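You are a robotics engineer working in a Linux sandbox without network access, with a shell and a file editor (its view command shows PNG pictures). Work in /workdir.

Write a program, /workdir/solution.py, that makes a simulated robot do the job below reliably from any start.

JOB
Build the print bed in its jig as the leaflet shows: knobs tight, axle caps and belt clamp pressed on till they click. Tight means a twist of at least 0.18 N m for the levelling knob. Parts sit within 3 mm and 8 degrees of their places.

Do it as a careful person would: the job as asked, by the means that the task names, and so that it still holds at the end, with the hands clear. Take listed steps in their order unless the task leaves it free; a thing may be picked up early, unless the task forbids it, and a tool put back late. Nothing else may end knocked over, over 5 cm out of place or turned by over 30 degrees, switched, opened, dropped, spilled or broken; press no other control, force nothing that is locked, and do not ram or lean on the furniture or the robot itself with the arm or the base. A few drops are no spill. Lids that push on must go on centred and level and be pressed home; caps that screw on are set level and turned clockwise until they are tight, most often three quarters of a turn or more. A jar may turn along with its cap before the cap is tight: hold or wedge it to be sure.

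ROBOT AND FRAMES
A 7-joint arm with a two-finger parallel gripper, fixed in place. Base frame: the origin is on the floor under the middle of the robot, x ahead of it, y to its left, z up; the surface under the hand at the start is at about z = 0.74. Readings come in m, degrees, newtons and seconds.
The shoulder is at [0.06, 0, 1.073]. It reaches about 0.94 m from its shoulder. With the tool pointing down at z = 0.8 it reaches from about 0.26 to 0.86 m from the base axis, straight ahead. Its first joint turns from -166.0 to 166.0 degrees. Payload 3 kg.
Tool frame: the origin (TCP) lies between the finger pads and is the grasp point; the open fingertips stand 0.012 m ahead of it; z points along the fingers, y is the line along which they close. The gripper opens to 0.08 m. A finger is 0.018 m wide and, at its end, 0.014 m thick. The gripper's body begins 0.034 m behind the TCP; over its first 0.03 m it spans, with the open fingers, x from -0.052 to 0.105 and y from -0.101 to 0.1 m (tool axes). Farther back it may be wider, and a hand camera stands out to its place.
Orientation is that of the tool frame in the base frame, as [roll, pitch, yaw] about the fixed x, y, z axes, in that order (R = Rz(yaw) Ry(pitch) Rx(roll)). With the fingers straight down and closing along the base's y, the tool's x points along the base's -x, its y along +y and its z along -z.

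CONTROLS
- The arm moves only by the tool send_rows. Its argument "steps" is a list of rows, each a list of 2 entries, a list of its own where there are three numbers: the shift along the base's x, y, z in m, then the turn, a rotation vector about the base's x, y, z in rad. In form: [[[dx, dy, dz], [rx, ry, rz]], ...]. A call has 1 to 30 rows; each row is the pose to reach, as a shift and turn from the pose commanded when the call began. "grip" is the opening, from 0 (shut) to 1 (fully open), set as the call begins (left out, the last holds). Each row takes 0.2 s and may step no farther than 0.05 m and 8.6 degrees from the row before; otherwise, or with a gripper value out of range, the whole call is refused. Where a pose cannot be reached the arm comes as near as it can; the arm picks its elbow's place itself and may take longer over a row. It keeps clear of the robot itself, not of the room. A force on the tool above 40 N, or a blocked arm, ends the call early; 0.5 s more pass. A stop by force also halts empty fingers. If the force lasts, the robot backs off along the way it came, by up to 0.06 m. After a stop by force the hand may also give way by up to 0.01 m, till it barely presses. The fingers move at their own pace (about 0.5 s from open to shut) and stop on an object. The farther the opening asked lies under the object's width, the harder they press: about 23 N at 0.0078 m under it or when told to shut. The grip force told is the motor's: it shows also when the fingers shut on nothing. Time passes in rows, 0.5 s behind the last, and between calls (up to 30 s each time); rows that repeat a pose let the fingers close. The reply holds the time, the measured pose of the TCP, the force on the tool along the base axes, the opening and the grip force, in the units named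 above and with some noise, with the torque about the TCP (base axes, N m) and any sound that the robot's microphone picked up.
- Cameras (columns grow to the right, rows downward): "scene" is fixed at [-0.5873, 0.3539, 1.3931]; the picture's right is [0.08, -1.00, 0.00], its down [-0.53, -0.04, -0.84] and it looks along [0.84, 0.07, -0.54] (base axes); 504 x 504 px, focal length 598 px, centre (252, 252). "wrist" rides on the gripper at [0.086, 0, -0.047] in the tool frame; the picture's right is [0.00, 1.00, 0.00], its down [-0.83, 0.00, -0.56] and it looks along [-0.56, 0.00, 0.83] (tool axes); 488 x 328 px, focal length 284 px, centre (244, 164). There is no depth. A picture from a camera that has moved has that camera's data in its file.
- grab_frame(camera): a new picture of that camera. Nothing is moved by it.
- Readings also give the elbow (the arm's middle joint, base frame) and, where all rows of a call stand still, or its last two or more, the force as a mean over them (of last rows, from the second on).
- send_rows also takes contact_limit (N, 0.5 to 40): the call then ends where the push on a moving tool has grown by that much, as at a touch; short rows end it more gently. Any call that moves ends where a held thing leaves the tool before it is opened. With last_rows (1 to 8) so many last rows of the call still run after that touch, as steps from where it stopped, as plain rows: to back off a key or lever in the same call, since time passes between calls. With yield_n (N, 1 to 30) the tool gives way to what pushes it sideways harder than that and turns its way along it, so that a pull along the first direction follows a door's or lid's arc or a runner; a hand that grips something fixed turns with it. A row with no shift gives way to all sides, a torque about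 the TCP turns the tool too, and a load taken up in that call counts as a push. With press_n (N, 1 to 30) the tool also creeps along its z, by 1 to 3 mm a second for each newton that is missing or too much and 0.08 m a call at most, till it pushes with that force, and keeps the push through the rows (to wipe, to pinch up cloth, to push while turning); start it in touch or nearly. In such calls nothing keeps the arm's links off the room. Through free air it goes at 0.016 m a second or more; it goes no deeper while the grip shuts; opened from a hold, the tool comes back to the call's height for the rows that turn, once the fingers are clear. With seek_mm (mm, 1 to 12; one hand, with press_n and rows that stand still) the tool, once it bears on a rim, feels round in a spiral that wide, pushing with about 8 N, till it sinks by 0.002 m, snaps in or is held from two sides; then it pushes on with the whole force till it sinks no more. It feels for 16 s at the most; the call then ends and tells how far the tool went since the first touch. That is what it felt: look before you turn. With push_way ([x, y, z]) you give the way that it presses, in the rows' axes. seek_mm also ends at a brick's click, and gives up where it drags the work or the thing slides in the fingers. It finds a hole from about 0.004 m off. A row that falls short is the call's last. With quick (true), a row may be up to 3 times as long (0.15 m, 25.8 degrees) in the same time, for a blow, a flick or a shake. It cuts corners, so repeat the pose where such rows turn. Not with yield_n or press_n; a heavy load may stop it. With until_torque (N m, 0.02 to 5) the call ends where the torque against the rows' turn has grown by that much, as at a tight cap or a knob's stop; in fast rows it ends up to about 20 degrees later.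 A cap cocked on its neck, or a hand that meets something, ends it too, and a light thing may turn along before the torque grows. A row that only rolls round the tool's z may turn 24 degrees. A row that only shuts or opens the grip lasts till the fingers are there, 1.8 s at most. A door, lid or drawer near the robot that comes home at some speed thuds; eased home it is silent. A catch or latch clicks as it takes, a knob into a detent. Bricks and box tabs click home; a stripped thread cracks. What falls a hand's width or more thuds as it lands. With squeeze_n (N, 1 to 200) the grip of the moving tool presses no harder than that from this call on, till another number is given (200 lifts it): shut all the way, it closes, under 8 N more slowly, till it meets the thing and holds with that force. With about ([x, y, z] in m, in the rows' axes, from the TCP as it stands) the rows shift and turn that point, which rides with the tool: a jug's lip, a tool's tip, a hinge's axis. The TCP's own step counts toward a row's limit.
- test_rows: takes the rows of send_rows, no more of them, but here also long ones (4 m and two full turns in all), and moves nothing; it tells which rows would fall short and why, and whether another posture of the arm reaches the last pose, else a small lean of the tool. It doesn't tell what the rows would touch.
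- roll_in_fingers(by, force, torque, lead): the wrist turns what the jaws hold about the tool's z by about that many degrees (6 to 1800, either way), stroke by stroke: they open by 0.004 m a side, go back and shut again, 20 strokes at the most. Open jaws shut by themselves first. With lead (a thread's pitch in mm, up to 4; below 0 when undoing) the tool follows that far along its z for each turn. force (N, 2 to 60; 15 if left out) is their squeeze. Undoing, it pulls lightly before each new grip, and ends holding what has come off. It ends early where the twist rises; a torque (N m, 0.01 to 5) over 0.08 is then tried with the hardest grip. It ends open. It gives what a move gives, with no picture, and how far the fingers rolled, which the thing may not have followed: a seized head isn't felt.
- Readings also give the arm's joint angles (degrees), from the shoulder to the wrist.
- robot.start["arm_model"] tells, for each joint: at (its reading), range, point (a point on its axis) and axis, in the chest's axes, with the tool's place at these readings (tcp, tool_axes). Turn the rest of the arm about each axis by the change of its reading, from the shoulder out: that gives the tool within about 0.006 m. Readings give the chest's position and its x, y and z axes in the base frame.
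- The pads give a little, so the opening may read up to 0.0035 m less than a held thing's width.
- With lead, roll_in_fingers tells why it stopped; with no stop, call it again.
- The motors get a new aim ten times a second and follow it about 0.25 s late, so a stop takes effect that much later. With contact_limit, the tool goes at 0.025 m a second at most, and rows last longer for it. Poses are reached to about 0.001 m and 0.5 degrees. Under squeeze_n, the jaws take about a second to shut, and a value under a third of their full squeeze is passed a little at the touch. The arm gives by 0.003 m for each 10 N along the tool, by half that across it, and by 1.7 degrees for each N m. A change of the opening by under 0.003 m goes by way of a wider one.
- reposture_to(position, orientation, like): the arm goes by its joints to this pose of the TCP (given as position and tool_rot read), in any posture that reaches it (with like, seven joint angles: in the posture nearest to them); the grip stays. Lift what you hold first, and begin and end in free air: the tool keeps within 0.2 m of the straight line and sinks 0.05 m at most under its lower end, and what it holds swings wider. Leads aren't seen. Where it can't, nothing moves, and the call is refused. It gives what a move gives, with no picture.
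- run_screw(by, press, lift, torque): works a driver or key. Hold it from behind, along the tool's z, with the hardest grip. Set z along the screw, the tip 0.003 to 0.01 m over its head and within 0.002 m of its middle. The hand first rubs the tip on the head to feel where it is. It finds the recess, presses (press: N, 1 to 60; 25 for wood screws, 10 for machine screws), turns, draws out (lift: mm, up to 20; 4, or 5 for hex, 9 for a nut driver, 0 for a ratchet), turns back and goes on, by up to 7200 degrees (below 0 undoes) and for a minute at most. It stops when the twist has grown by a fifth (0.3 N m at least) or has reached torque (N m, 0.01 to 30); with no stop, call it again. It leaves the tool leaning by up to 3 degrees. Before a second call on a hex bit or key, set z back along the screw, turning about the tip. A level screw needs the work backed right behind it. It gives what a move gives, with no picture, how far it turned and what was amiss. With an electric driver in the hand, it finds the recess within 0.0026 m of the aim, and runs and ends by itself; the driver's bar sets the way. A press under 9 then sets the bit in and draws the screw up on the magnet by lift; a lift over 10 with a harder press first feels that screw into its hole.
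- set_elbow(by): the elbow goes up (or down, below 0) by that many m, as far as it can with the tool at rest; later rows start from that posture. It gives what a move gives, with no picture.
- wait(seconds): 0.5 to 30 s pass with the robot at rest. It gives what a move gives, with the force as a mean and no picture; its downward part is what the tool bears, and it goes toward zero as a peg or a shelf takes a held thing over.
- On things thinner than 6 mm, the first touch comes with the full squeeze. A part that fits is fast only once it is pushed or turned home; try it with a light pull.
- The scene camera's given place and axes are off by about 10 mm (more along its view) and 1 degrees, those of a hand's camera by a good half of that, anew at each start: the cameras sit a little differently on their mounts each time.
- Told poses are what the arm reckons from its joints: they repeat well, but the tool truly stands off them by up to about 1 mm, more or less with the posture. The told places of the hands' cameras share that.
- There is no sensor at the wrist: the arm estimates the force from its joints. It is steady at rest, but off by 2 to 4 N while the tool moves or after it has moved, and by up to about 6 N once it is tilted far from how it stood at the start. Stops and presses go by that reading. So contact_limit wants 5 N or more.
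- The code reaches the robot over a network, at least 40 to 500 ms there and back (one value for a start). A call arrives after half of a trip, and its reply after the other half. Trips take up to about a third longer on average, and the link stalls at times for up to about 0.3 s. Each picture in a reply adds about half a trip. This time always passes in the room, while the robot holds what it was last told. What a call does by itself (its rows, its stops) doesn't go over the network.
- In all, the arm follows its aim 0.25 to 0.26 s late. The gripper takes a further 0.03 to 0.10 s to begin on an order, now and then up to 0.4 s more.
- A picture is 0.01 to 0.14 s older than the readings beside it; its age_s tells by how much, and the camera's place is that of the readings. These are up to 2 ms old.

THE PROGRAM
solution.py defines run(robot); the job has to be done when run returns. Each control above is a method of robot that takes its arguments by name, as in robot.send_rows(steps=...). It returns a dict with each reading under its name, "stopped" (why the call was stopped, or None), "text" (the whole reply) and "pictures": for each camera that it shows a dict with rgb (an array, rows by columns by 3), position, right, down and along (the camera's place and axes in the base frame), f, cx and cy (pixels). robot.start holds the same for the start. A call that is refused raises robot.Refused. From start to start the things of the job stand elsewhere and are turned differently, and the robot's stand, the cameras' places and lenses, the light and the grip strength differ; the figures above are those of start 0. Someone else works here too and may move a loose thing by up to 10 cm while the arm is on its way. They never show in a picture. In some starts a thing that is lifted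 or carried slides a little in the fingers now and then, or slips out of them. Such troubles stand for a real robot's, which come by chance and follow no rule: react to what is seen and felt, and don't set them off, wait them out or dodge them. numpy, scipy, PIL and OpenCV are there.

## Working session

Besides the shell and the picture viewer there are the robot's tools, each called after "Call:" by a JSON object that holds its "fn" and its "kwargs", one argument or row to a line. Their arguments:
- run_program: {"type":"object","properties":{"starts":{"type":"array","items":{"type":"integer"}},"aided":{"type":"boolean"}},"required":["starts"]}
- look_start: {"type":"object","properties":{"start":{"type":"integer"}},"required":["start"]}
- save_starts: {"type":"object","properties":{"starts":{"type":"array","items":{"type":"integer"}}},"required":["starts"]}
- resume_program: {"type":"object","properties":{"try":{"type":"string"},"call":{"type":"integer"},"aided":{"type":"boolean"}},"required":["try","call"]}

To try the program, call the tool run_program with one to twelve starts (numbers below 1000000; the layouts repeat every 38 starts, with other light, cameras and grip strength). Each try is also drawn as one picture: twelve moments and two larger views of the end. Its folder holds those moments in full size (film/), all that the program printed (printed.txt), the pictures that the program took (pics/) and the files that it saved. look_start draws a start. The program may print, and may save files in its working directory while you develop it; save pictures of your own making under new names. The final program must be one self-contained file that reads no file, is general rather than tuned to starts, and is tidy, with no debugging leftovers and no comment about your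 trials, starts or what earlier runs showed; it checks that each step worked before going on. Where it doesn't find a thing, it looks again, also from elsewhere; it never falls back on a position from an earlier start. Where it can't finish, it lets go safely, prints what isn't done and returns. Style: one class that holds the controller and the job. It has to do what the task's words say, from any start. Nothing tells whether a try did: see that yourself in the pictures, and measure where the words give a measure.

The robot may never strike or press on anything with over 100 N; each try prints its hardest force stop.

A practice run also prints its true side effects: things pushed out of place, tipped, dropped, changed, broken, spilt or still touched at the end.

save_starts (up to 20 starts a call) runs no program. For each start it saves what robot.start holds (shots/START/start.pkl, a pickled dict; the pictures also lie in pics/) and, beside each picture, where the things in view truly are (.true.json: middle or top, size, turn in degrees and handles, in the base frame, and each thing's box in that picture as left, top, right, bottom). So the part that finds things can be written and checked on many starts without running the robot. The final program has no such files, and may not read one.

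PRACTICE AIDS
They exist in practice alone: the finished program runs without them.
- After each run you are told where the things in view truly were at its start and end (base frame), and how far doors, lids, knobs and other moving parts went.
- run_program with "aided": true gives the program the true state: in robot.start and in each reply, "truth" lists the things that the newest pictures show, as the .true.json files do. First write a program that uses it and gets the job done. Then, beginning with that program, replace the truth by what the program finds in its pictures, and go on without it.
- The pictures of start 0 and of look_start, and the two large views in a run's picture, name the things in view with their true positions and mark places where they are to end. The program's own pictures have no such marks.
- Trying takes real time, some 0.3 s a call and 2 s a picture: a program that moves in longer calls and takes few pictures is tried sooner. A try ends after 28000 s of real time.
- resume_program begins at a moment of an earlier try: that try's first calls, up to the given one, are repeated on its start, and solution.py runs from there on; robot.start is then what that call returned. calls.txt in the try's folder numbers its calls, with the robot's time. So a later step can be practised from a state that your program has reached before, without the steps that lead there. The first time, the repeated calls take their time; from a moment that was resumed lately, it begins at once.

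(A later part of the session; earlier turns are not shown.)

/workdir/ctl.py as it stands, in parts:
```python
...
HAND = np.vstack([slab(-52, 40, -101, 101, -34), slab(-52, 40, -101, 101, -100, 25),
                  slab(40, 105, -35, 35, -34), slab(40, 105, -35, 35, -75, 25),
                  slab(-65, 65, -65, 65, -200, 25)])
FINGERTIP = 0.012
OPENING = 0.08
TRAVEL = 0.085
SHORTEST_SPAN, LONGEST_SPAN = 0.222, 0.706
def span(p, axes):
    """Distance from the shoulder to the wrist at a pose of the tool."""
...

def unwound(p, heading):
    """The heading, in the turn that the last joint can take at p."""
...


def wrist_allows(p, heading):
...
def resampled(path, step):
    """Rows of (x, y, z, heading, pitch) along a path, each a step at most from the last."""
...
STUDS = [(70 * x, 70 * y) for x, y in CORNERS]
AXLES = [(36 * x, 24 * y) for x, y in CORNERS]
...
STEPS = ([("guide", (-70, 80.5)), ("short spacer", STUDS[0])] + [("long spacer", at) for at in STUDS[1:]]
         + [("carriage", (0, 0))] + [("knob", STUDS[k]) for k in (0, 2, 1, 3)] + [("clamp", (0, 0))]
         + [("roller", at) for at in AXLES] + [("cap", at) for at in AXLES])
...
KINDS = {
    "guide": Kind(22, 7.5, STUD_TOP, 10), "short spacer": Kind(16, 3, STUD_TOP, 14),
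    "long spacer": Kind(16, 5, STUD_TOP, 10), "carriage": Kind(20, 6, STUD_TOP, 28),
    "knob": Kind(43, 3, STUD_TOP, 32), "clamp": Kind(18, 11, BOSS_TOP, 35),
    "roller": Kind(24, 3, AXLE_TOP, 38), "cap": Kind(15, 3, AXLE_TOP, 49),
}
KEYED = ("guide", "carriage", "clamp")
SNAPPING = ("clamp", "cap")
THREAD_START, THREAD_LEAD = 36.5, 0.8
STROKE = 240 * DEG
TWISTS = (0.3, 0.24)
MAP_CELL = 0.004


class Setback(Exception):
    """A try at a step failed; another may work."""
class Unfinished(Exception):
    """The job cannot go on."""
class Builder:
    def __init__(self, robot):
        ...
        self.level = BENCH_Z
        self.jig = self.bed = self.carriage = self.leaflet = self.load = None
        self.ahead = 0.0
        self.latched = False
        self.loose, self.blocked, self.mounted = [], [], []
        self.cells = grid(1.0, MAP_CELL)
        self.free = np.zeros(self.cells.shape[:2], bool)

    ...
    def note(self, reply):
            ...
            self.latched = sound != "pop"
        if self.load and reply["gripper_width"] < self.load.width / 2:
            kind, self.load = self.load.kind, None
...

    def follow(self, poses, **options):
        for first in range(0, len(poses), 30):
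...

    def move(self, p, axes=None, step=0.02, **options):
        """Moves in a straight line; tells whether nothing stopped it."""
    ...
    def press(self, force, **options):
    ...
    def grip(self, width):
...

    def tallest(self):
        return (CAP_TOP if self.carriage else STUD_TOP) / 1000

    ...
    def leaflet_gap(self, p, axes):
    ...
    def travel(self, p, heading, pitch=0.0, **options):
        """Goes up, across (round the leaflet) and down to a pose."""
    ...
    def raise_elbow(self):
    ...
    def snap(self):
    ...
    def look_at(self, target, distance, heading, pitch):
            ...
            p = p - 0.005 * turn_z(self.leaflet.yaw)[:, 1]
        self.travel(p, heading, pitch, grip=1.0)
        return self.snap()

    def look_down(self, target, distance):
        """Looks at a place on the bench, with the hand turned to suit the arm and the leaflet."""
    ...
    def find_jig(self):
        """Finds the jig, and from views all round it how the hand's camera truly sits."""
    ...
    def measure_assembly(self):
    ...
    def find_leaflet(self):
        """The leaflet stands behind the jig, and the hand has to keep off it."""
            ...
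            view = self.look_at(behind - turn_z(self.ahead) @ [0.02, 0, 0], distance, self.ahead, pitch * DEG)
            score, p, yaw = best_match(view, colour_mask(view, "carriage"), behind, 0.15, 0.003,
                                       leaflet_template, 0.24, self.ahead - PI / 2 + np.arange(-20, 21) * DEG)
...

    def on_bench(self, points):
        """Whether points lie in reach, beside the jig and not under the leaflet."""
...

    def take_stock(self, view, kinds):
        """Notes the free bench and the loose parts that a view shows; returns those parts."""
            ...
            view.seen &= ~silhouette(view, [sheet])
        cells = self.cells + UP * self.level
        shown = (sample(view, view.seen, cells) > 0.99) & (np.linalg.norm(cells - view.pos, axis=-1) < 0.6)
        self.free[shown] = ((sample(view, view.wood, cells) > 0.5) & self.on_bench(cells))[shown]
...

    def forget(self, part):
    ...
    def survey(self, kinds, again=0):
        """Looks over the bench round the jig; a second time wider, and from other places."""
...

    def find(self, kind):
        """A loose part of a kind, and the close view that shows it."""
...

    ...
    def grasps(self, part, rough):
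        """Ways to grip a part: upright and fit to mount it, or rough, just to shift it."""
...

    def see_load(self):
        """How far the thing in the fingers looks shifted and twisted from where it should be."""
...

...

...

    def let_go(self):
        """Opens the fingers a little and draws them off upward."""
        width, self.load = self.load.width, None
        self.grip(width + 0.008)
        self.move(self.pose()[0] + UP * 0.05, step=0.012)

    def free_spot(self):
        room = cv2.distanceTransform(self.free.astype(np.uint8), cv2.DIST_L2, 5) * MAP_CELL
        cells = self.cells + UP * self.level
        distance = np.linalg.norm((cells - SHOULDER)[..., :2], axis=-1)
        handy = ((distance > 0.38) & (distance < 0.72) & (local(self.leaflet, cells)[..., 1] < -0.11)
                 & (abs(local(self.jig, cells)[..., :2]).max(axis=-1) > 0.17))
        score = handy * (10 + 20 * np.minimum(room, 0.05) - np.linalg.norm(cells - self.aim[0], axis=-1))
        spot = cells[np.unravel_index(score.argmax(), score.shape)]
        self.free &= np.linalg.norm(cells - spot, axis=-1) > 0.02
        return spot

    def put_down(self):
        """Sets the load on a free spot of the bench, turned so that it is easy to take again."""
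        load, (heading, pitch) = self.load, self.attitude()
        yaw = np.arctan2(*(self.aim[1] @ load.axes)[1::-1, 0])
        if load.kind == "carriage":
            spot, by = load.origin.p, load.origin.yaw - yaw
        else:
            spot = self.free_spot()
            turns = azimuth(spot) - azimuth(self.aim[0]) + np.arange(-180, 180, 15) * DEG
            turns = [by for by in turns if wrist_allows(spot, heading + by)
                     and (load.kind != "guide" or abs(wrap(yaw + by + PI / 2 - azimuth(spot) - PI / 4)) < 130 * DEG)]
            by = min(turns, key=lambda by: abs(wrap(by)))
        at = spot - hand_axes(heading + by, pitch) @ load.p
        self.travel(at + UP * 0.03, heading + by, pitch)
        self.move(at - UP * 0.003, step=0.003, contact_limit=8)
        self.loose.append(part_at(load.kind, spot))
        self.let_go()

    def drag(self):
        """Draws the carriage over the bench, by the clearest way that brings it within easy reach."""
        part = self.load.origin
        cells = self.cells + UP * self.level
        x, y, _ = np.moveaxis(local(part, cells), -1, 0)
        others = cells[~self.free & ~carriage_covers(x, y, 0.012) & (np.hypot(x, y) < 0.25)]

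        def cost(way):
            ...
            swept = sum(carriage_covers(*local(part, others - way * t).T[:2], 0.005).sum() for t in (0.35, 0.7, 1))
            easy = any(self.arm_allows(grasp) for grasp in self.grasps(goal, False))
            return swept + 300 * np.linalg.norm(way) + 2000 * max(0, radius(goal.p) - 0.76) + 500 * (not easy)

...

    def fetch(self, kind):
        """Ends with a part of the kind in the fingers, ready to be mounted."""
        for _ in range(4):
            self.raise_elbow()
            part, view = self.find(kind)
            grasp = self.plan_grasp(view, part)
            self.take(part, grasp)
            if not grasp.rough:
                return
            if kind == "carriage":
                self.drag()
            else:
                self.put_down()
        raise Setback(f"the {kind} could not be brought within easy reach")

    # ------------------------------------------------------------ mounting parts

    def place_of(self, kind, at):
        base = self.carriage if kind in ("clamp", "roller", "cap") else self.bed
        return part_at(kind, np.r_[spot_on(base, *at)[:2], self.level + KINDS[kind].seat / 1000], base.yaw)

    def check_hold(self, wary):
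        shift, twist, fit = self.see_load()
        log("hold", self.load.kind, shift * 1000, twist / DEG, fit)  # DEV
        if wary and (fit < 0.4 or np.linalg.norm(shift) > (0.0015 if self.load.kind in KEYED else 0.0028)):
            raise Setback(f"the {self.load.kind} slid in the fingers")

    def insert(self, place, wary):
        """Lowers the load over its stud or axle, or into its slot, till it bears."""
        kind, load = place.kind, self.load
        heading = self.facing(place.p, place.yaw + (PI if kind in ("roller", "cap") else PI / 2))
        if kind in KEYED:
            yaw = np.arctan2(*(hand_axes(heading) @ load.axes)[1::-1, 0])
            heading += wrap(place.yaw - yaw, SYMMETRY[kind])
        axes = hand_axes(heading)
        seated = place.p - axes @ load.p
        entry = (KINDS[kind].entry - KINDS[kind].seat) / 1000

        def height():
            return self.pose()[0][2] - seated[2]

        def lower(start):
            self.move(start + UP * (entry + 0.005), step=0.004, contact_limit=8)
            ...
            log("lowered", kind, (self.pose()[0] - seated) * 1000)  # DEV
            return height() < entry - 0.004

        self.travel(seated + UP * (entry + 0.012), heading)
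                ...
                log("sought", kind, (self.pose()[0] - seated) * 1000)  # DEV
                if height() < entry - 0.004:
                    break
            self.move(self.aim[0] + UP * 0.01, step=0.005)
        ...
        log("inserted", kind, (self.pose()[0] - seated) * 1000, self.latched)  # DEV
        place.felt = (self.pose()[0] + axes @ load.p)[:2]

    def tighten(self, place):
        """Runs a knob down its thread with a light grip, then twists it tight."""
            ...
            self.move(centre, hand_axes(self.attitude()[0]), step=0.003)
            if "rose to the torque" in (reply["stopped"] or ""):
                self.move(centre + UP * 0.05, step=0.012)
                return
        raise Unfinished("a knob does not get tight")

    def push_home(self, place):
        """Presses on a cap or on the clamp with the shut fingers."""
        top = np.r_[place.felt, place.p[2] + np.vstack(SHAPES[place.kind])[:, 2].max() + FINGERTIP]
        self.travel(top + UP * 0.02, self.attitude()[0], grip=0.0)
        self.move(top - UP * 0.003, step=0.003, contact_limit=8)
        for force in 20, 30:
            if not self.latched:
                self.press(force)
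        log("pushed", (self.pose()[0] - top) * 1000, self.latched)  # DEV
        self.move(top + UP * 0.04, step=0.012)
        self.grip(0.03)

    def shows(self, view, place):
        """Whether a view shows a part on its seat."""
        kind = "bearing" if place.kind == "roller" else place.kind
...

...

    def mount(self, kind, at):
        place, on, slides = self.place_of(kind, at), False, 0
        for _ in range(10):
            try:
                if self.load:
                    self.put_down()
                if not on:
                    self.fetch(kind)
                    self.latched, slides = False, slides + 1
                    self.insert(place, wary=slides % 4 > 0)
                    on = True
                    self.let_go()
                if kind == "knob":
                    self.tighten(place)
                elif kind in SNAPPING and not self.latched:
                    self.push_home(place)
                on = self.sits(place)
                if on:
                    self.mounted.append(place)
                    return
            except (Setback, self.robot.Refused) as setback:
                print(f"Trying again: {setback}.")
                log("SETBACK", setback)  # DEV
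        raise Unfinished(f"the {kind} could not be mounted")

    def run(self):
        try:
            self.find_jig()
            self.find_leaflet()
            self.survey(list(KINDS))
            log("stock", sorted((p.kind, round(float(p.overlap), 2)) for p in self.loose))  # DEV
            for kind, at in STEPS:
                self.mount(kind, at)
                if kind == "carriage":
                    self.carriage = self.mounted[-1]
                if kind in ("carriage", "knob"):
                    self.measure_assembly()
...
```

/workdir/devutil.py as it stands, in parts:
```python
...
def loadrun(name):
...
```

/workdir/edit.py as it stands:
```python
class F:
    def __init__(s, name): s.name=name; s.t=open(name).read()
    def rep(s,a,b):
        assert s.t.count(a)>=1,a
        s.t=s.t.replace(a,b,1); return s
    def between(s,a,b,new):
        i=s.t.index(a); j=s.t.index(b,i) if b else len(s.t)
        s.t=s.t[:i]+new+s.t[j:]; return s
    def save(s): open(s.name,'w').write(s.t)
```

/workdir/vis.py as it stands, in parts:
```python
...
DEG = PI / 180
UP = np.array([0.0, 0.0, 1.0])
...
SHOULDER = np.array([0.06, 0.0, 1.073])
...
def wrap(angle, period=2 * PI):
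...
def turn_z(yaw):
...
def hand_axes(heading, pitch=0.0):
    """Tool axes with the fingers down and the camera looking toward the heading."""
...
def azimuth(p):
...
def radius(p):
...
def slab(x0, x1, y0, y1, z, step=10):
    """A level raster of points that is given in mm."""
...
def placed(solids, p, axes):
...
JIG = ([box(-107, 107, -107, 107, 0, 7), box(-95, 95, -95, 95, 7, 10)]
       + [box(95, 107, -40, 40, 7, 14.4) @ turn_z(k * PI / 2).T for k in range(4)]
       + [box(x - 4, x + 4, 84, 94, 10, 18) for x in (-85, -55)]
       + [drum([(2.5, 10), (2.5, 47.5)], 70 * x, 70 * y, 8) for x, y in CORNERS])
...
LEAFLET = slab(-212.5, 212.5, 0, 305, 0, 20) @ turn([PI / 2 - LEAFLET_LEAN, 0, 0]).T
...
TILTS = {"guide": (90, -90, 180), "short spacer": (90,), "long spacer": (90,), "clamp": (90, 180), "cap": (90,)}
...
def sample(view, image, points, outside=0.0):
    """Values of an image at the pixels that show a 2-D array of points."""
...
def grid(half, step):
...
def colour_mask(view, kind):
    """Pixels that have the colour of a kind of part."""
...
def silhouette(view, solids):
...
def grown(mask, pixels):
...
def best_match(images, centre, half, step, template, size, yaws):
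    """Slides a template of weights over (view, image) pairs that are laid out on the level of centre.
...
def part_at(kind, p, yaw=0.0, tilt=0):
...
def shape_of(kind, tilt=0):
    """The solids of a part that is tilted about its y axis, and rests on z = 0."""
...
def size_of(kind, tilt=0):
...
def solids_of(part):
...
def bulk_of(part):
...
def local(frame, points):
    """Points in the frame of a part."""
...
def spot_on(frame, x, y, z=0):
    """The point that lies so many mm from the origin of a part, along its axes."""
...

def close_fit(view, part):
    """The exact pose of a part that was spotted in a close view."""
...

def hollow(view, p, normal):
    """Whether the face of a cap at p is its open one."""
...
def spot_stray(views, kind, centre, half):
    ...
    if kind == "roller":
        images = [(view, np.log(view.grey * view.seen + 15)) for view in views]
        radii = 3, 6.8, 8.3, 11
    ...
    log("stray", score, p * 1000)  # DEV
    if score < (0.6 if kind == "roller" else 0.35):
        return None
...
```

```bash
cd /workdir && python - <<'EOF'
from edit import F
v=F('vis.py')
v.between("def close_fit","def hollow",'''def close_fit(views, part):
    """The exact pose of a part that was spotted in a close view; notes if it may lie otherwise."""
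    starts = [pose for pose in part.poses if pose.overlap > part.overlap - 0.15]
    if part.kind == "guide":
        starts = [part_at("guide", spot_on(pose, 0, y), pose.yaw + by, pose.tilt)
                  for pose in starts for by in (0, PI) for y in (-3, 0, 3)]
    elif len(views) > 1:
        starts += [part_at(part.kind, pose.p, pose.yaw + by * DEG, pose.tilt)
                   for pose in starts if pose.tilt for by in (45, 90, 135, 180)]
    fits = [refine(views, start) for start in starts]
    close = max(fits, key=lambda each: each.fit + 0.03 * (not each.tilt))
    close.doubtful = any(each.tilt and each.fit > close.fit - 0.1 for each in fits)
    if part.kind == "roller":
        close.fit = min(close.fit, refine(views, part_at("bearing", close.p), (3,), (1e-4, 1e-4, 1e-6)).fit)
    return close


def seated_in(view, place):
    """Whether a close view shows a part on its seat."""
    kind = "bearing" if place.kind == "roller" else place.kind
    seen = max((refine([view], part_at(kind, place.p, place.yaw + by * DEG), (8, 5, 3), (0.002, 0.002, 1e-6))
                for by in ((0, 10, 20) if kind == "knob" else (0,))), key=lambda each: each.fit)
    ray = (place.p - view.pos) / np.linalg.norm(place.p - view.pos)
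    miss = np.linalg.norm(np.cross(seen.p - place.p, ray))
    share = colour_mask(view, place.kind)[silhouette(view, solids_of(seen)) & view.seen].mean()
    log("sits", kind, miss * 1000, seen.fit, share)  # DEV
    return miss < 0.002 and (seen.fit > 0.7 if kind == "bearing" else seen.fit > 0.45 and share > 0.5)


def specks(view):
    """Bright things of a bearing's size or less, in a view from about 0.3 m."""
    image = np.log(view.grey + 15)
    lines = [np.eye(16), np.eye(16)[::-1], np.ones((1, 23)), np.ones((23, 1))]
    longer = np.max([cv2.morphologyEx(image, cv2.MORPH_OPEN, line.astype(np.uint8)) for line in lines], axis=0)
    return (image - longer) * view.seen


''')
v.rep('''np.log(view.grey * view.seen + 15))''','''specks(view))''')
v.rep('''if score < (0.6 if kind == "roller" else 0.35):''','''if score < 0.35:''')
v.save()

c=F('ctl.py')
c.between("HAND = ","FINGERTIP",'''HAND = np.vstack([slab(-40, 40, -101, 101, -34), slab(-52, -40, -101, 101, -45), slab(-52, 40, -101, 101, -100, 25),
                  slab(40, 85, -35, 35, -34), slab(85, 105, -35, 35, -44), slab(40, 105, -35, 35, -75, 25),
                  slab(-65, 65, -65, 65, -200, 25)])
FINGER = np.vstack([slab(-9, 9, 0, 14, 12, 2), slab(-9, 9, 0, 17, 4, 3), slab(-10, 10, 0, 22, -12, 3),
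                    slab(-11, 11, 0, 28, -30, 3)])
LEANS = (-28, 50)
''')
c.rep('''def unwound(''','''def tip_drop(pitch):
    """How far the lowest edge of the fingers lies under the tool's origin."""
    return FINGERTIP * np.cos(pitch) + 0.009 * abs(np.sin(pitch))


def unwound(''')
c.rep('''MAP_CELL = 0.004
''','''MAP_CELL = 0.004
CLUTTER = 0.03
''')
c.rep('''self.leaflet = self.load = None''','''self.leaflet = self.load = self.berth = None''')
c.rep('''        self.loose, self.blocked, self.mounted = [], [], []
''','''        self.searches_due = 0
        self.loose, self.blocked, self.mounted, self.trail, self.spills = [], [], [], [], []
''')
c.between('''        if self.load and reply["gripper_width"]''',"    def follow",'''        if self.load:
            self.trail.append(p)
            if reply["gripper_width"] < self.load.least or "left the tool" in (reply["stopped"] or ""):
                kind, self.load, self.searches_due = self.load.kind, None, 4
                self.back_off(KINDS[kind].width / 1000 + 0.008)
                raise Setback(f"the {kind} slipped out of the fingers")
        return reply

''')
c.rep('''    def tallest(self):''','''    def back_off(self, width):
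        """Opens the fingers to a width and draws them off upward."""
        self.grip(width)
        self.move(self.pose()[0] + UP * 0.05, step=0.012)

    def tallest(self):''')
c.rep('''        self.travel(p, heading, pitch, grip=1.0)
''','''        if self.aim[0][2] < self.level + 0.06:
            self.move(self.aim[0] + UP * 0.05, step=0.012)
        self.travel(p, heading, pitch, grip=1.0)
''')
c.rep('''best_match(view, colour_mask(view, "carriage"), behind,''','''best_match([(view, colour_mask(view, "carriage"))], behind,''')
c.between("    def take_stock","        cells = self.cells + UP * self.level\n        shown",'''    def hide_leaflet(self, view):
        sheet = LEAFLET @ turn_z(self.leaflet.yaw).T + self.leaflet.p
        sheet = sheet[(sheet - view.pos) @ view.axes[:, 2] > 0.05]
        if len(sheet) > 2:
            view.seen &= ~silhouette(view, [sheet])

    def take_stock(self, view, kinds):
        """Notes the free bench and the loose parts that a view shows; returns those parts."""
        self.hide_leaflet(view)
''')
c.between("    def find(self","    def see_load",'''    def search(self, kind, centre):
        """Looks from three sides for a part that has fallen near a place, on whatever is there."""
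        mounted = [solid for part in self.mounted if part.kind == kind
                   for solid in solids_of(part_at("bearing" if kind == "roller" else kind, part.p, part.yaw))]
        views = []
        for by, pitch in (90, 8), (-70, 8), (0, 30):
            heading = azimuth(centre) + by * DEG
            views.append(self.look_at(centre + turn_z(heading) @ [0.035, 0, 0.02], 0.29, heading, pitch * DEG))
            self.hide_leaflet(views[-1])
            views[-1].seen &= ~grown(silhouette(views[-1], mounted), 3)
        part = spot_stray(views, kind, np.r_[centre[:2], self.level], 0.125)
        if part:
            log("found", kind, part.p * 1000, part.yaw / DEG, part.tilt, getattr(part, "fit", None))  # DEV
            part.p[2] = max(part.p[2], self.level)
            part.stray, part.view = True, views[-1]
        return part

    def examine(self, view, part):
        """The exact pose of a part that a close view shows, or None if it is no such part."""
        close = close_fit([view], part)
        if close.doubtful:
            close = close_fit([view, self.look_at(close.p, 0.16, azimuth(close.p) + 85 * DEG, 0)], part)
        log("seen", part.kind, close.p * 1000, close.yaw / DEG, close.tilt, part.overlap, close.fit)  # DEV
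        if close.fit < 0.62:
            return None
        if part.kind == "cap" and close.tilt:
            close.yaw = self.facing(close.p, close.yaw)
            end = self.look_at(close.p, 0.15, close.yaw, -15 * DEG)
            close.yaw += PI * (not hollow(end, spot_on(close, -6.5, 0, 7.5), turn_z(close.yaw)[:, 0]))
        elif part.kind == "cap" and hollow(view, spot_on(close, 0, 0, 13), UP):
            close.tilt = 180
        close.view = view
        return close

    def find(self, kind):
        """A loose part of a kind, with the close view that shows it."""
        for again in range(3):
            ruled_out = []
            if again:
                self.survey([kind], again)
            while len(ruled_out) < 30:
                known = [part for part in self.loose if part.kind == kind
                         and all(np.linalg.norm(part.p - p) > 0.015 for p in ruled_out)]
                if not known:
                    break
                guess = min(known, key=lambda part: np.linalg.norm(part.p - self.jig.p))
                self.forget(guess)
                view = self.look_down(guess.p, 0.26 if kind == "carriage" else 0.16)
                for part in self.take_stock(view, [kind]):
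                    if np.linalg.norm(part.p - guess.p) < 0.035:
                        close = self.examine(view, part)
                        if close:
                            return close
                        ruled_out.append(part.p)
                ruled_out.append(guess.p)
                self.take_stock(self.look_down(guess.p, 0.32), [kind])
            for spill in self.spills:
                part = self.search(kind, spill)
                if part:
                    return part
        raise Unfinished(f"no loose {kind} was found")

    # ------------------------------------------------------------ taking parts

    def facing(self, p, heading):
        """The heading or, if the wrist cannot turn that far at p, its opposite."""
        return heading if wrist_allows(p, heading) else heading + PI

    def upright_grasps(self, part, rough):
        """Ways to grip a part: fit to mount it, or rough, just to shift it."""
        kind, p = part.kind, part.p
        width, tip = KINDS[kind].width, KINDS[kind].tip
        turns = np.arange(0, 360, 15)
        if kind == "knob":
            turns = turns[1::2]
        elif kind == "carriage" and rough and not part.stray:
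            p, width, tip = min((spot_on(part, *at) for at in AXLES), key=radius), 5, 18
        elif kind in KEYED:
            turns = [0, 90, 180, 270] if rough and kind != "carriage" else [0, 180]
        if kind == "guide":
            p = spot_on(part, 0, 12)
            if not rough:
                turns = [0 if wrist_allows(spot_on(self.bed, *STUDS[0]), self.bed.yaw + PI / 2) else 180]
        ways = [(0, 0, 0)]
        if rough:
            ways += [(pitch, 0, 0) for pitch in (8, 16, 24, 32, -8)]
            ways += [(0, aside, higher) for aside in (0, 5, -5) for higher in (0, 4) if kind != "carriage"][1:]
        for angle in turns:
            heading = part.yaw + PI / 2 + angle * DEG
            across = {"guide": 19, "clamp": 36}.get(kind, width) if angle % 180 else width
            for pitch, aside, higher in ways:
                shift = np.array([5 * np.sin(pitch * DEG) + aside, 0, tip + higher - rough]) / 1000
                yield SimpleNamespace(p=p + turn_z(heading) @ shift + UP * tip_drop(pitch * DEG), heading=heading,
                                      pitch=pitch * DEG, release=pitch * DEG, width=across / 1000, rough=rough,
                                      cost=abs(pitch) * DEG + 0.06 * (abs(aside) + higher))

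    def tipping_grasps(self, part):
        """Ways to grip a part that has fallen over, so that a lean of the hand stands it up."""
        p = spot_on(part, -7 * np.sin(part.tilt * DEG) * (part.kind == "guide"), 0, 1.5)
        for angle in range(0, 360, 30 if part.kind == "cap" and part.tilt == 180 else 180):
            heading = part.yaw + angle * DEG
            for pitch in (*LEANS, -20, -10, 0, 20, 35, 43):
                way = np.sign(np.mean(LEANS) - pitch if part.tilt == 180 else -part.tilt * np.cos(angle * DEG))
                release = np.clip(pitch + way * abs(part.tilt), *LEANS)
                shift = np.array([FINGERTIP * np.sin(pitch * DEG), 0, tip_drop(pitch * DEG)])
                yield SimpleNamespace(p=p + turn_z(heading) @ shift, heading=heading, pitch=pitch * DEG,
                                      release=release * DEG, width=size_of(part.kind, part.tilt)[1], rough=True,
                                      cost=(90 - abs(release - pitch)) / 30)

    def arm_allows(self, p, heading, pitch):
        axes = hand_axes(heading, pitch)
        lifted = min(span(p + UP * rise, axes) for rise in (0, 0.04, 0.07))
        return (wrist_allows(p, heading) and self.leaflet_gap(p, axes) > 0.008
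                and lifted > SHORTEST_SPAN and span(p, axes) < LONGEST_SPAN)

    def handy(self, part):
        """Whether the arm could take a part that stands so for mounting."""
        return any(self.arm_allows(grasp.p, grasp.heading, 0) for grasp in self.upright_grasps(part, False))

    def relief(self, part, view=None):
        """A test whether points round a part lie above all else, with a margin in mm to the sides."""
        cells = grid(0.2, 0.001) + np.r_[part.p[:2], self.level]
        known = placed(JIG, self.jig.p, turn_z(self.jig.yaw)) + [s for m in self.mounted for s in bulk_of(m)]
        index = np.moveaxis((cells - self.cells[0, 0]) / MAP_CELL, -1, 0)[1::-1]
        free = map_coordinates(self.free.astype(np.uint8), index, order=0)
        if view:
            explained = view.wood | grown(silhouette(view, known + bulk_of(part)), 7)
            free = np.where(sample(view, view.seen, cells + UP * 0.008) > 0.99,
                            sample(view, explained, cells + UP * 0.008) > 0.5, free).astype(np.uint8)
        free = cv2.morphologyEx(free, cv2.MORPH_CLOSE, np.ones((3, 3), np.uint8))
        heights = (self.level + CLUTTER * (free == 0)).astype(np.float32)
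        for solid in sorted(known, key=lambda each: each[:, 2].max()):
            hull = cv2.convexHull(np.round(1000 * (solid - cells[0, 0])[:, :2]).astype(np.int32))
            cv2.fillConvexPoly(heights, hull, float(solid[:, 2].max()))
        maps = {margin: cv2.dilate(heights, cv2.getStructuringElement(cv2.MORPH_ELLIPSE, (2 * margin + 1,) * 2))
                for margin in range(8)}

        def clear(points, margin):
            columns, rows = np.clip(np.round(1000 * (points - cells[0, 0])).astype(int), 0, len(cells) - 1).T[:2]
            return (points[:, 2] > maps[margin][rows, columns]).all()

        return clear

    def rate(self, grasp, clear):
        axes = hand_axes(grasp.heading, grasp.pitch)
        finger = FINGER + [0, grasp.width / 2 + 0.003, 0]
        fingers = np.vstack([finger, finger * [1, -1, 1]]) @ axes.T + grasp.p
        grasp.room = sum(clear(fingers, margin) for margin in range(7)) - 1
        failures = sum(np.linalg.norm(grasp.p - p) < 0.01 and abs(wrap(grasp.heading - heading, PI)) < 25 * DEG
                       for p, heading in self.blocked)
        return (grasp.room / 6 + 4 * (grasp.room > 0) + 6 * clear(HAND @ axes.T + grasp.p - UP * 0.002, 7)
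                - 2 * grasp.rough - grasp.cost - 3 * failures - 0.15 * abs(wrap(grasp.heading - azimuth(grasp.p))))

    def plan_grasp(self, part):
        """The grasp that leaves the fingers most room; a rough one only if no other will do."""
        if part.tilt:
            options = list(self.tipping_grasps(part))
        else:
            options = [grasp for rough in (False, True)[part.stray:] for grasp in self.upright_grasps(part, rough)]
        options = [grasp for grasp in options if self.arm_allows(grasp.p, grasp.heading, grasp.pitch)]
        if not options:
            self.forget(part)
            raise Setback(f"the hand cannot get at the {part.kind}")
        clear = self.relief(part, part.view)
        return max(options, key=lambda grasp: self.rate(grasp, clear))

    def take(self, part):
        """Grips a part that was found; tells whether it is held fit for mounting."""
        grasp = self.plan_grasp(part)
        log("grasp", part.kind, "rough" * grasp.rough, round(radius(grasp.p), 3), round(wrap(grasp.heading - azimuth(grasp.p)) / DEG), round(grasp.pitch / DEG), round(grasp.release / DEG), "room", grasp.room, "cost", grasp.cost)  # DEV
        unsure = part.stray or part.tilt
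        opening = grasp.width + np.clip(0.005 + 0.002 * grasp.room, 0.007, 0.016 if unsure else 0.01)
        self.travel(grasp.p + UP * 0.032, grasp.heading, grasp.pitch, grip=opening / OPENING)
        self.move(grasp.p, step=0.005, contact_limit=10)
        if np.linalg.norm(self.pose()[0] - grasp.p) > (0.005 if unsure else 0.0025):
            self.blocked.append((grasp.p, grasp.heading))
            self.move(grasp.p + UP * 0.05, step=0.012)
            raise Setback(f"the fingers met something on their way to the {part.kind}")
        self.grip(0)
        width = self.state["gripper_width"]
        if not -0.004 < width - grasp.width < 0.003 and not (unsure and width > 0.009):
            self.back_off(opening)
            raise Setback(f"the fingers missed the {part.kind}")
        self.forget(part)
        p, axes = self.pose()
        big = part.kind == "carriage"
        self.load = SimpleNamespace(kind=part.kind, p=axes.T @ (part.p - p), axes=axes.T @ turn_z(part.yaw),
                                    width=width, least=width / 2 if grasp.rough else width - 0.004,
                                    hang=p[2] - part.p[2] + 0.004 * big + 0.03 * bool(unsure),
                                    reach=0.11 if big or unsure else 0.04, origin=part, grasp=grasp)
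        self.trail = [p]
        if big and not part.stray:
            self.berth = part
        if not grasp.rough:
            self.load.p[1] = 0
        return not grasp.rough

''')
c.between("    def let_go","    def drag",'''    def let_go(self):
        width, self.load = self.state["gripper_width"], None
        self.back_off(width + 0.008)

    def free_spot(self, wanted):
        room = cv2.distanceTransform(self.free.astype(np.uint8), cv2.DIST_L2, 5) * MAP_CELL
        cells = self.cells + UP * self.level
        distance = np.linalg.norm((cells - SHOULDER)[..., :2], axis=-1)
        handy = ((distance > 0.38) & (distance < 0.68) & (local(self.leaflet, cells)[..., 1] < -0.13)
                 & (abs(local(self.jig, cells)[..., :2]).max(axis=-1) > 0.17))
        score = handy * (10 + 20 * np.minimum(room, wanted) - np.linalg.norm(cells - self.aim[0], axis=-1))
        return cells[np.unravel_index(score.argmax(), score.shape)]

    def put_down(self):
        """Sets the load upright on a free spot of the bench, turned so that it is easy to take again."""
        load, grasp, part = self.load, self.load.grasp, self.load.origin
        if load.kind == "carriage":
            spot, headings = self.berth.p, grasp.heading + self.berth.yaw - part.yaw + np.array([0, PI])
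        else:
            spot, headings = self.free_spot(0.11 if part.tilt else 0.05), np.arange(0, 360, 15) * DEG
        clear = self.relief(part_at(load.kind, spot))
        corners = np.vstack(shape_of(load.kind, part.tilt)) @ load.axes.T + load.p

        def goal(heading):
            turned = corners @ hand_axes(heading, grasp.release).T
            drop = max(-turned[:, 2].min(), tip_drop(grasp.release))
            return spot + np.r_[-(turned.min(axis=0) + turned.max(axis=0))[:2] / 2, drop]

        def merit(heading):
            p = goal(heading)
            return (4 * self.arm_allows(p, heading, grasp.release)
                    + 2 * clear(HAND @ hand_axes(heading, grasp.release).T + p, 7)
                    + self.handy(part_at(load.kind, spot, part.yaw + heading - grasp.heading))
                    - 0.15 * abs(wrap(heading - azimuth(spot) - PI / 2 * bool(part.tilt))))

        heading = max(headings, key=merit)
        log("put", load.kind, spot * 1000, wrap(heading - azimuth(spot)) / DEG, merit(heading))  # DEV
        self.travel(goal(heading) + UP * 0.03, heading, grasp.release)
        self.move(goal(heading) - UP * 0.008, step=0.003, contact_limit=7)
        self.free &= np.linalg.norm((self.cells - spot)[..., :2], axis=-1) > 0.02
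        self.loose.append(part_at(load.kind, spot))
        self.let_go()

''')
c.rep('''            easy = any(self.arm_allows(grasp) for grasp in self.grasps(goal, False))
            return swept + 300 * np.linalg.norm(way) + 2000 * max(0, radius(goal.p) - 0.76) + 500 * (not easy)''','''            return swept + 300 * np.linalg.norm(way) + 2000 * max(0, radius(goal.p) - 0.76) - 500 * self.handy(goal)''')
c.between("    def fetch","    # ------------------------------------------------------------ mounting",'''    def fetch(self, kind):
        """Ends with a part of the kind in the fingers, ready to be mounted."""
        for _ in range(6):
            self.raise_elbow()
            part = self.find(kind)
            if self.take(part):
                return
            if kind == "carriage" and not part.stray:
                self.drag()
            else:
                self.put_down()
        raise Setback(f"the {kind} could not be brought within easy reach")

    def recover(self, place):
        """Looks for a part that went astray, and takes it off the jig.

        If it has come onto its place all the same, returns how high it stands above its seat."""
        kind = place.kind
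        self.searches_due -= 1
        if self.trail:
            path = resampled(np.c_[self.trail[:1] + self.trail, np.zeros((len(self.trail) + 1, 2))], 0.12)[:, :3]
            path = [np.r_[p[:2], self.level] for p in [self.trail[0], *path]]
            self.spills = path[::-2] + [self.jig.p]
            for p in path[::-2]:
                self.take_stock(self.look_down(p, 0.32), [kind])
            self.trail = []
        part = self.search(kind, self.jig.p)
        if not part or self.on_bench(part.p):
            self.searches_due = 0
            return None
        off = part.p - place.p
        if np.linalg.norm(off[:2]) < 0.004 and not part.tilt and off[2] < (0.007 if kind in FASTENED else SEATED):
            self.searches_due = 0
            return off[2]
        self.take(part)
        self.put_down()
        raise Setback(f"the {kind} had fallen onto the jig")

''')
c.rep('''SNAPPING = ("clamp", "cap")
''','''SNAPPING = ("clamp", "cap")
FASTENED = ("knob", *SNAPPING)
SEATED = 0.0025
''')
c.between("    def place_of","    def check_hold",'''    def place_of(self, kind, at):
        base = self.carriage if kind in ("clamp", "roller", "cap") else self.bed
        place = part_at(kind, np.r_[spot_on(base, *at)[:2], self.level + KINDS[kind].seat / 1000], base.yaw)
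        place.felt = place.p[:2]
        return place

''')
c.rep('''            return height() < entry - 0.004
''','''            return entered()
''')
c.rep('''        def lower(start):''','''        def entered():
            return self.latched or height() < entry - 0.004

        def lower(start):''')
c.rep('''                if height() < entry - 0.004:
''','''                if entered():
''')
c.rep('''        place.felt = (self.pose()''','''        if kind in KEYED and not self.latched and height() > 0.004:
            raise Setback(f"the {kind} stuck above its seat")
        place.felt = (self.pose()''')
c.between("    def shows","    def run",'''    def mount(self, kind, at):
        """Puts a part on its place and makes it fast, and deals with what goes wrong on the way."""
        place, on, fast = self.place_of(kind, at), False, False
        for attempt in range(14):
            try:
                if self.load:
                    self.put_down()
                if self.searches_due:
                    on = False
                    rise = self.recover(place)
                    on, self.latched = rise is not None, False
                    if on and rise < SEATED and (fast or kind not in FASTENED):
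                        break
                if not on:
                    self.fetch(kind)
                    self.latched = fast = False
                    self.insert(place, wary=attempt % 4 < 3)
                    on = True
                    self.let_go()
                if kind == "knob":
                    self.tighten(place)
                elif kind in SNAPPING and not self.latched:
                    self.push_home(place)
                fast = True
                if seated_in(self.snap(), place):
                    break
                self.searches_due = 4
                raise Setback(f"the {kind} does not show on its seat")
            except (Setback, self.robot.Refused) as setback:
                print(f"Trying again: {setback}.")
                log("SETBACK", setback)  # DEV
        else:
            raise Unfinished(f"the {kind} could not be mounted")
        self.mounted.append(place)

''')
c.save()
EOF
cat > t15.py <<'EOF'
from devutil import *
import collections
R=collections.defaultdict(list); out=[]
def log(*a): out.append(a)
for r in sys.argv[1:]:
    B,V,D=loadrun(r); L=open(f'runs/{r}/log.txt').read().split('\n'); n=0
    for k,l in enumerate(L):
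        if l.startswith('sits'):
            i=int(L[k-1].split()[-1]); v=V(i); v.seen[245:]=False
            place=B.mounted[n]; n+=1; place.tilt=0
            ok=seated_in(v,place); R[place.kind].append(out[-1][2:]+(ok,))
            hi=part_at(place.kind,place.p-UP*0.0045,place.yaw); R[place.kind+' if high'].append((seated_in(v,hi),)+out[-1][2:3])
for k in R: print(k,np.array(R[k],float).min(0),np.array(R[k],float).max(0))
EOF
python t15.py 013_start0 013_start14 013_start17 013_start29
```

```text
sits guide 1.281178412271442 0.7 0.796183686307402Traceback (most recent call last):
  File "/workdir/t15.py", line 11, in <module>
    ok=seated_in(v,place); R[place.kind].append(out[-1][2:]+(ok,))
                                                ~~~^^^^
IndexError: list index out of range
```

```bash
cd /workdir && sed -i 's/^def log(\*a): out.append(a)/import devutil; devutil.log=lambda *a: out.append(a)/' t15.py && python t15.py 013_start0 013_start14 013_start17 013_start29
```

```text
guide [0.6 0.7 0.8 1. ] [1.65 0.86 0.83 1.  ]
guide if high [0.   2.83] [0.   3.35]
short spacer [0.18 0.94 0.87 1.  ] [0.95 0.97 0.88 1.  ]
short spacer if high [0.   1.47] [1.   2.61]
long spacer [0.1  0.89 0.92 1.  ] [1.38 0.97 0.94 1.  ]
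long spacer if high [0.   1.46] [1.   2.97]
carriage [0.41 0.91 0.97 1.  ] [0.96 0.96 0.99 1.  ]
carriage if high [0.   2.19] [0.   3.91]
knob [0.45 0.61 0.64 0.  ] [2.17 1.   0.93 1.  ]
knob if high [0.   0.97] [1.  3.3]
clamp [0.13 0.83 0.97 1.  ] [0.35 1.   0.99 1.  ]
clamp if high [0.  2.5] [0.   2.67]
roller [0.12 0.88 0.09 1.  ] [0.94 0.96 0.32 1.  ]
roller if high [0.   2.09] [0.   3.47]
cap [0.14 0.82 1.   1.  ] [1.48 0.98 1.   1.  ]
cap if high [0.   2.08] [0.   3.74]
```

```bash
cd /workdir && python - <<'EOF'
from edit import F
v=F('vis.py'); v.rep("return miss < 0.002 and","return miss < 0.0026 and"); v.save()
c=F('ctl.py')
c.between('''            if "rose to the torque" in''',"    def push_home",'''            if "rose to the torque" in (reply["stopped"] or ""):
                break
        else:
            raise Unfinished("a knob does not get tight")
        self.move(centre + UP * 0.025, step=0.012)
        if self.feel_top(place, 0.018) > SEATED:
            raise Setback("the knob jammed above its seat")
        self.move(centre + UP * 0.05, step=0.012)

    def feel_top(self, place, width):
        """Sets the fingertips on a part; returns how much higher it stands than on its seat."""
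        top = np.r_[place.felt, place.p[2] + size_of(place.kind)[2] + FINGERTIP]
        self.grip(width)
        self.move(top + UP * 0.012, step=0.008, contact_limit=8)
        self.move(top - UP * 0.003, step=0.003, contact_limit=8)
        log("felt", place.kind, (self.pose()[0] - top) * 1000)  # DEV
        return self.pose()[0][2] - top[2]

''')
c.between("    def push_home","    def mount",'''    def push_home(self, place):
        """Presses on a cap or on the clamp with the shut fingers."""
        self.travel(np.r_[place.felt, self.level + TRAVEL + 0.01], self.facing(place.p, place.yaw + PI / 2))
        self.feel_top(place, 0.0)
        for force in 20, 30:
            if not self.latched:
                self.press(force)
        log("pushed", self.latched)  # DEV
        self.move(self.aim[0] + UP * 0.04, step=0.012)
        self.grip(0.03)

''')
c.rep('''        self.move(centre + UP * 0.05, step=0.012)

    def feel_top''','''        self.move(centre + UP * 0.05, step=0.012, grip=0.7)

    def feel_top''')
c.save()
EOF
cat > exp_drop.py <<'EOF'
def main(b):
    rng = np.random.default_rng(int(abs(b.state["position"][0]) * 1e4) + SEED)
    orig, examine = b.insert, b.examine
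    done, flips = set(), [1]
    def insert(place, wary):
        k = len(b.mounted)
        if k not in done and rng.random() < CHANCE.get(place.kind, 0.5):
            done.add(k)
            mode = rng.choice(["bench", "jig", "jig", "near"], p=MODES)
            if mode == "bench":
                spot, h, q = b.free_spot(0.09), 0.04, 50 * (place.kind in TILTS)
                if place.kind == "carriage": spot = b.berth.p
            elif mode == "jig":
                a = rng.uniform(0, 2 * PI); spot = np.r_[place.p[:2], b.level] + turn_z(a) @ [rng.uniform(0.01, 0.07), 0, 0]
                h, q = b.tallest() + 0.01, 0
            else:
                spot, h, q = np.r_[place.p[:2], b.level], KINDS[place.kind].entry / 1000 + 0.012, 0
            log("DROP", place.kind, mode, local(b.jig, spot) * 1000)
            hang = b.load.hang; b.load.hang += 0.02 * bool(q)
            heading = azimuth(spot) + PI / 2 if q else b.facing(spot, place.yaw + PI / 2)
            if place.kind == "carriage" and mode == "bench": heading = b.load.grasp.heading
            b.travel(np.r_[spot[:2], b.level + hang + h] - (hand_axes(heading) @ b.load.p) * [1, 1, 0], heading, q * DEG)
            b.robot.send_rows(steps=[[[0, 0, 0], [0, 0, 0]]] * 4, grip=(b.state["gripper_width"] + 0.004) / 0.08)
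            b.grip(0)
        done.add(k)
        orig(place, wary)
    def ex(view, part):
        close = examine(view, part)
        if close and close.kind == "cap" and close.tilt == 90 and flips:
            flips.pop(); close.yaw += PI; log("FLIPPED on purpose")
        return close
    b.insert, b.examine = insert, ex
    b.find_jig(); b.find_leaflet(); b.survey(list(KINDS))
    for k, (kind, at) in enumerate(STEPS):
        if k in SKIP: continue
        try:
            b.mount(kind, at)
            log("MOUNTED", kind)
        except Unfinished as e:
            log("FAILED", kind, e); print("FAILED", kind, e)
            if kind == "carriage": return
            b.searches_due = 0; b.spills = []
            b.mounted.append(b.place_of(kind, at))
        if kind == "carriage": b.carriage = b.mounted[-1]
        if kind in ("carriage", "knob"): b.measure_assembly()
    b.look_at(b.jig.p + UP * 0.02, 0.25, b.ahead, 10 * DEG)
def print(*a, **k): pass
EOF
(cat exp_drop.py; echo 'SEED=0; CHANCE={"guide":1,"clamp":1,"carriage":0.7,"knob":1,"short spacer":1}; MODES=[0.45,0.22,0.23,0.1]; SKIP=(7,8,9)') > exp.py;  cat vis.py ctl.py dev.py exp.py > solution.py; python -c "import solution"; python -m pyflakes solution.py 2>/dev/null | head
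```

```text
(no output)
```

Call:
{"fn": "run_program", "kwargs": {
  "starts": [2,5,8],
  "aided": true
}}

```text
start 2: the program crashed; ended at 4 s after 2 calls; force stops 0; side effects: none; picture: runs/015_start2/film.png
truly, at the start (base frame, m): cable guide middle [0.582, 0.645, 0.748], turned -170.0 degrees; long spacer middle [0.759, 0.294, 0.749], turned -163.0 degrees; long spacer middle [0.474, 0.305, 0.749], turned -91.0 degrees; long spacer middle [0.503, 0.125, 0.749], turned 55.0 degrees; short spacer middle [0.413, 0.399, 0.747], turned -158.0 degrees; bed carriage middle [0.624, 0.398, 0.755], turned -150.0 degrees; rail roller middle [0.462, 0.201, 0.745], turned -177.0 degrees; rail roller middle [0.655, -0.288, 0.745], turned 176.0 degrees; rail roller middle [0.539, -0.012, 0.745], turned 101.0 degrees; rail roller middle [0.658, -0.167, 0.745], turned -104.0 degrees; levelling knob middle [0.433, 0.139, 0.745], turned -74.0 degrees; axle cap middle [0.496, -0.099, 0.747], turned -156.0 degrees; levelling knob middle [0.509, -0.176, 0.745], turned -129.0 degrees; axle cap middle [0.783, 0.051, 0.747], turned 19.0 degrees; levelling knob middle [0.555, -0.083, 0.745], turned -117.0 degrees; axle cap middle [0.58, -0.345, 0.747], turned 74.0 degrees
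truly, at the end (base frame, m): cable guide middle [0.582, 0.645, 0.748], turned -170.0 degrees; long spacer middle [0.759, 0.294, 0.749], turned -163.0 degrees; long spacer middle [0.474, 0.305, 0.749], turned -91.0 degrees; long spacer middle [0.503, 0.125, 0.749], turned 55.0 degrees; short spacer middle [0.413, 0.399, 0.747], turned -158.0 degrees; bed carriage middle [0.624, 0.398, 0.755], turned -150.0 degrees; rail roller middle [0.462, 0.201, 0.745], turned -177.0 degrees; rail roller middle [0.655, -0.288, 0.745], turned 176.0 degrees; rail roller middle [0.539, -0.012, 0.745], turned 101.0 degrees; rail roller middle [0.658, -0.167, 0.745], turned -104.0 degrees; levelling knob middle [0.433, 0.139, 0.745], turned -74.0 degrees; axle cap middle [0.496, -0.099, 0.747], turned -156.0 degrees; levelling knob middle [0.509, -0.176, 0.745], turned -129.0 degrees; axle cap middle [0.783, 0.051, 0.747], turned 19.0 degrees; levelling knob middle [0.555, -0.083, 0.745], turned -117.0 degrees; axle cap middle [0.58, -0.345, 0.747], turned 74.0 degrees
Traceback (most recent call last):
  File "solution.py", line 1431, in run
    _pk.dump(dict(pics=p.pics, states=p.states, free=b.free, b={k: v for k, v in vars(b).items() if k not in ("robot", "state", "cells", "free")}), open("pics.pkl", "wb"))
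    ~~~~~~~~^^^^^^^^^^^^^^^^^^^^^^^^^^^^^^^^^^^^^^^^^^^^^^^^^^^^^^^^^^^^^^^^^^^^^^^^^^^^^^^^^^^^^^^^^^^^^^^^^^^^^^^^^^^^^^^^^^^^^^^^^^^^^^^^^^^^^^^^^^^^^^^^^^^^^^^^^^^^^^^
AttributeError: Can't get local object 'main.<locals>.insert'

start 5: the program crashed; ended at 3 s after 2 calls; force stops 0; side effects: none; picture: runs/015_start5/film.png
truly, at the start (base frame, m): cable guide middle [0.378, 0.265, 0.748], turned 158.0 degrees; long spacer middle [0.714, 0.09, 0.749], turned 11.0 degrees; long spacer middle [0.479, 0.23, 0.749], turned 175.0 degrees; long spacer middle [0.643, 0.333, 0.749], turned 121.0 degrees; short spacer middle [0.371, 0.087, 0.747], turned -74.0 degrees; bed carriage middle [0.513, 0.505, 0.755], turned -56.0 degrees; rail roller middle [0.345, 0.143, 0.745], turned 164.0 degrees; rail roller middle [0.42, -0.053, 0.745], turned 22.0 degrees; rail roller middle [0.635, -0.087, 0.745], turned -178.0 degrees; rail roller middle [0.573, -0.062, 0.745], turned -8.0 degrees; levelling knob middle [0.448, -0.224, 0.745], turned -86.0 degrees; axle cap middle [0.373, -0.322, 0.747], turned 153.0 degrees; levelling knob middle [0.497, -0.095, 0.745], turned -47.0 degrees; axle cap middle [0.501, -0.238, 0.747], turned -35.0 degrees; levelling knob middle [0.698, 0.004, 0.745], turned 88.0 degrees; axle cap middle [0.673, -0.306, 0.747], turned 18.0 degrees
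truly, at the end (base frame, m): cable guide middle [0.378, 0.265, 0.748], turned 158.0 degrees; long spacer middle [0.714, 0.09, 0.749], turned 11.0 degrees; long spacer middle [0.479, 0.23, 0.749], turned 175.0 degrees; long spacer middle [0.643, 0.333, 0.749], turned 121.0 degrees; short spacer middle [0.371, 0.087, 0.747], turned -74.0 degrees; bed carriage middle [0.513, 0.505, 0.755], turned -56.0 degrees; rail roller middle [0.345, 0.143, 0.745], turned 164.0 degrees; rail roller middle [0.42, -0.053, 0.745], turned 22.0 degrees; rail roller middle [0.635, -0.087, 0.745], turned -178.0 degrees; rail roller middle [0.573, -0.062, 0.745], turned -8.0 degrees; levelling knob middle [0.448, -0.224, 0.745], turned -86.0 degrees; axle cap middle [0.373, -0.322, 0.747], turned 153.0 degrees; levelling knob middle [0.497, -0.095, 0.745], turned -47.0 degrees; axle cap middle [0.501, -0.238, 0.747], turned -35.0 degrees; levelling knob middle [0.698, 0.004, 0.745], turned 88.0 degrees; axle cap middle [0.673, -0.306, 0.747], turned 18.0 degrees
Traceback (most recent call last):
  File "solution.py", line 1431, in run
    _pk.dump(dict(pics=p.pics, states=p.states, free=b.free, b={k: v for k, v in vars(b).items() if k not in ("robot", "state", "cells", "free")}), open("pics.pkl", "wb"))
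    ~~~~~~~~^^^^^^^^^^^^^^^^^^^^^^^^^^^^^^^^^^^^^^^^^^^^^^^^^^^^^^^^^^^^^^^^^^^^^^^^^^^^^^^^^^^^^^^^^^^^^^^^^^^^^^^^^^^^^^^^^^^^^^^^^^^^^^^^^^^^^^^^^^^^^^^^^^^^^^^^^^^^^^^
AttributeError: Can't get local object 'main.<locals>.insert'

start 8: the program crashed; ended at 4 s after 2 calls; force stops 0; side effects: none; picture: runs/015_start8/film.png
truly, at the start (base frame, m): cable guide middle [0.518, 0.198, 0.748], turned -78.0 degrees; long spacer middle [0.38, 0.442, 0.749], turned -141.0 degrees; long spacer middle [0.68, 0.078, 0.749], turned 116.0 degrees; long spacer middle [0.371, 0.147, 0.749], turned -77.0 degrees; short spacer middle [0.392, 0.516, 0.747], turned 43.0 degrees; bed carriage middle [0.559, 0.357, 0.755], turned 129.0 degrees; rail roller middle [0.599, -0.273, 0.745], turned 144.0 degrees; rail roller middle [0.433, -0.25, 0.745], turned -57.0 degrees; rail roller middle [0.372, -0.173, 0.745], turned -59.0 degrees; rail roller middle [0.377, -0.324, 0.745], turned 48.0 degrees; levelling knob middle [0.689, 0.147, 0.745], turned 143.0 degrees; axle cap middle [0.571, -0.156, 0.747], turned -105.0 degrees; levelling knob middle [0.451, -0.152, 0.745], turned -66.0 degrees; axle cap middle [0.528, -0.139, 0.747], turned -46.0 degrees; levelling knob middle [0.734, -0.321, 0.745], turned 170.0 degrees; axle cap middle [0.351, 0.079, 0.747], turned 163.0 degrees
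truly, at the end (base frame, m): cable guide middle [0.518, 0.198, 0.748], turned -78.0 degrees; long spacer middle [0.38, 0.442, 0.749], turned -141.0 degrees; long spacer middle [0.68, 0.078, 0.749], turned 116.0 degrees; long spacer middle [0.371, 0.147, 0.749], turned -77.0 degrees; short spacer middle [0.392, 0.516, 0.747], turned 43.0 degrees; bed carriage middle [0.559, 0.357, 0.755], turned 129.0 degrees; rail roller middle [0.599, -0.273, 0.745], turned 144.0 degrees; rail roller middle [0.433, -0.25, 0.745], turned -57.0 degrees; rail roller middle [0.372, -0.173, 0.745], turned -59.0 degrees; rail roller middle [0.377, -0.324, 0.745], turned 48.0 degrees; levelling knob middle [0.689, 0.147, 0.745], turned 143.0 degrees; axle cap middle [0.571, -0.156, 0.747], turned -105.0 degrees; levelling knob middle [0.451, -0.152, 0.745], turned -66.0 degrees; axle cap middle [0.528, -0.139, 0.747], turned -46.0 degrees; levelling knob middle [0.734, -0.321, 0.745], turned 170.0 degrees; axle cap middle [0.351, 0.079, 0.747], turned 163.0 degrees
Traceback (most recent call last):
  File "solution.py", line 1431, in run
    _pk.dump(dict(pics=p.pics, states=p.states, free=b.free, b={k: v for k, v in vars(b).items() if k not in ("robot", "state", "cells", "free")}), open("pics.pkl", "wb"))
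    ~~~~~~~~^^^^^^^^^^^^^^^^^^^^^^^^^^^^^^^^^^^^^^^^^^^^^^^^^^^^^^^^^^^^^^^^^^^^^^^^^^^^^^^^^^^^^^^^^^^^^^^^^^^^^^^^^^^^^^^^^^^^^^^^^^^^^^^^^^^^^^^^^^^^^^^^^^^^^^^^^^^^^^^
AttributeError: Can't get local object 'main.<locals>.insert'
```

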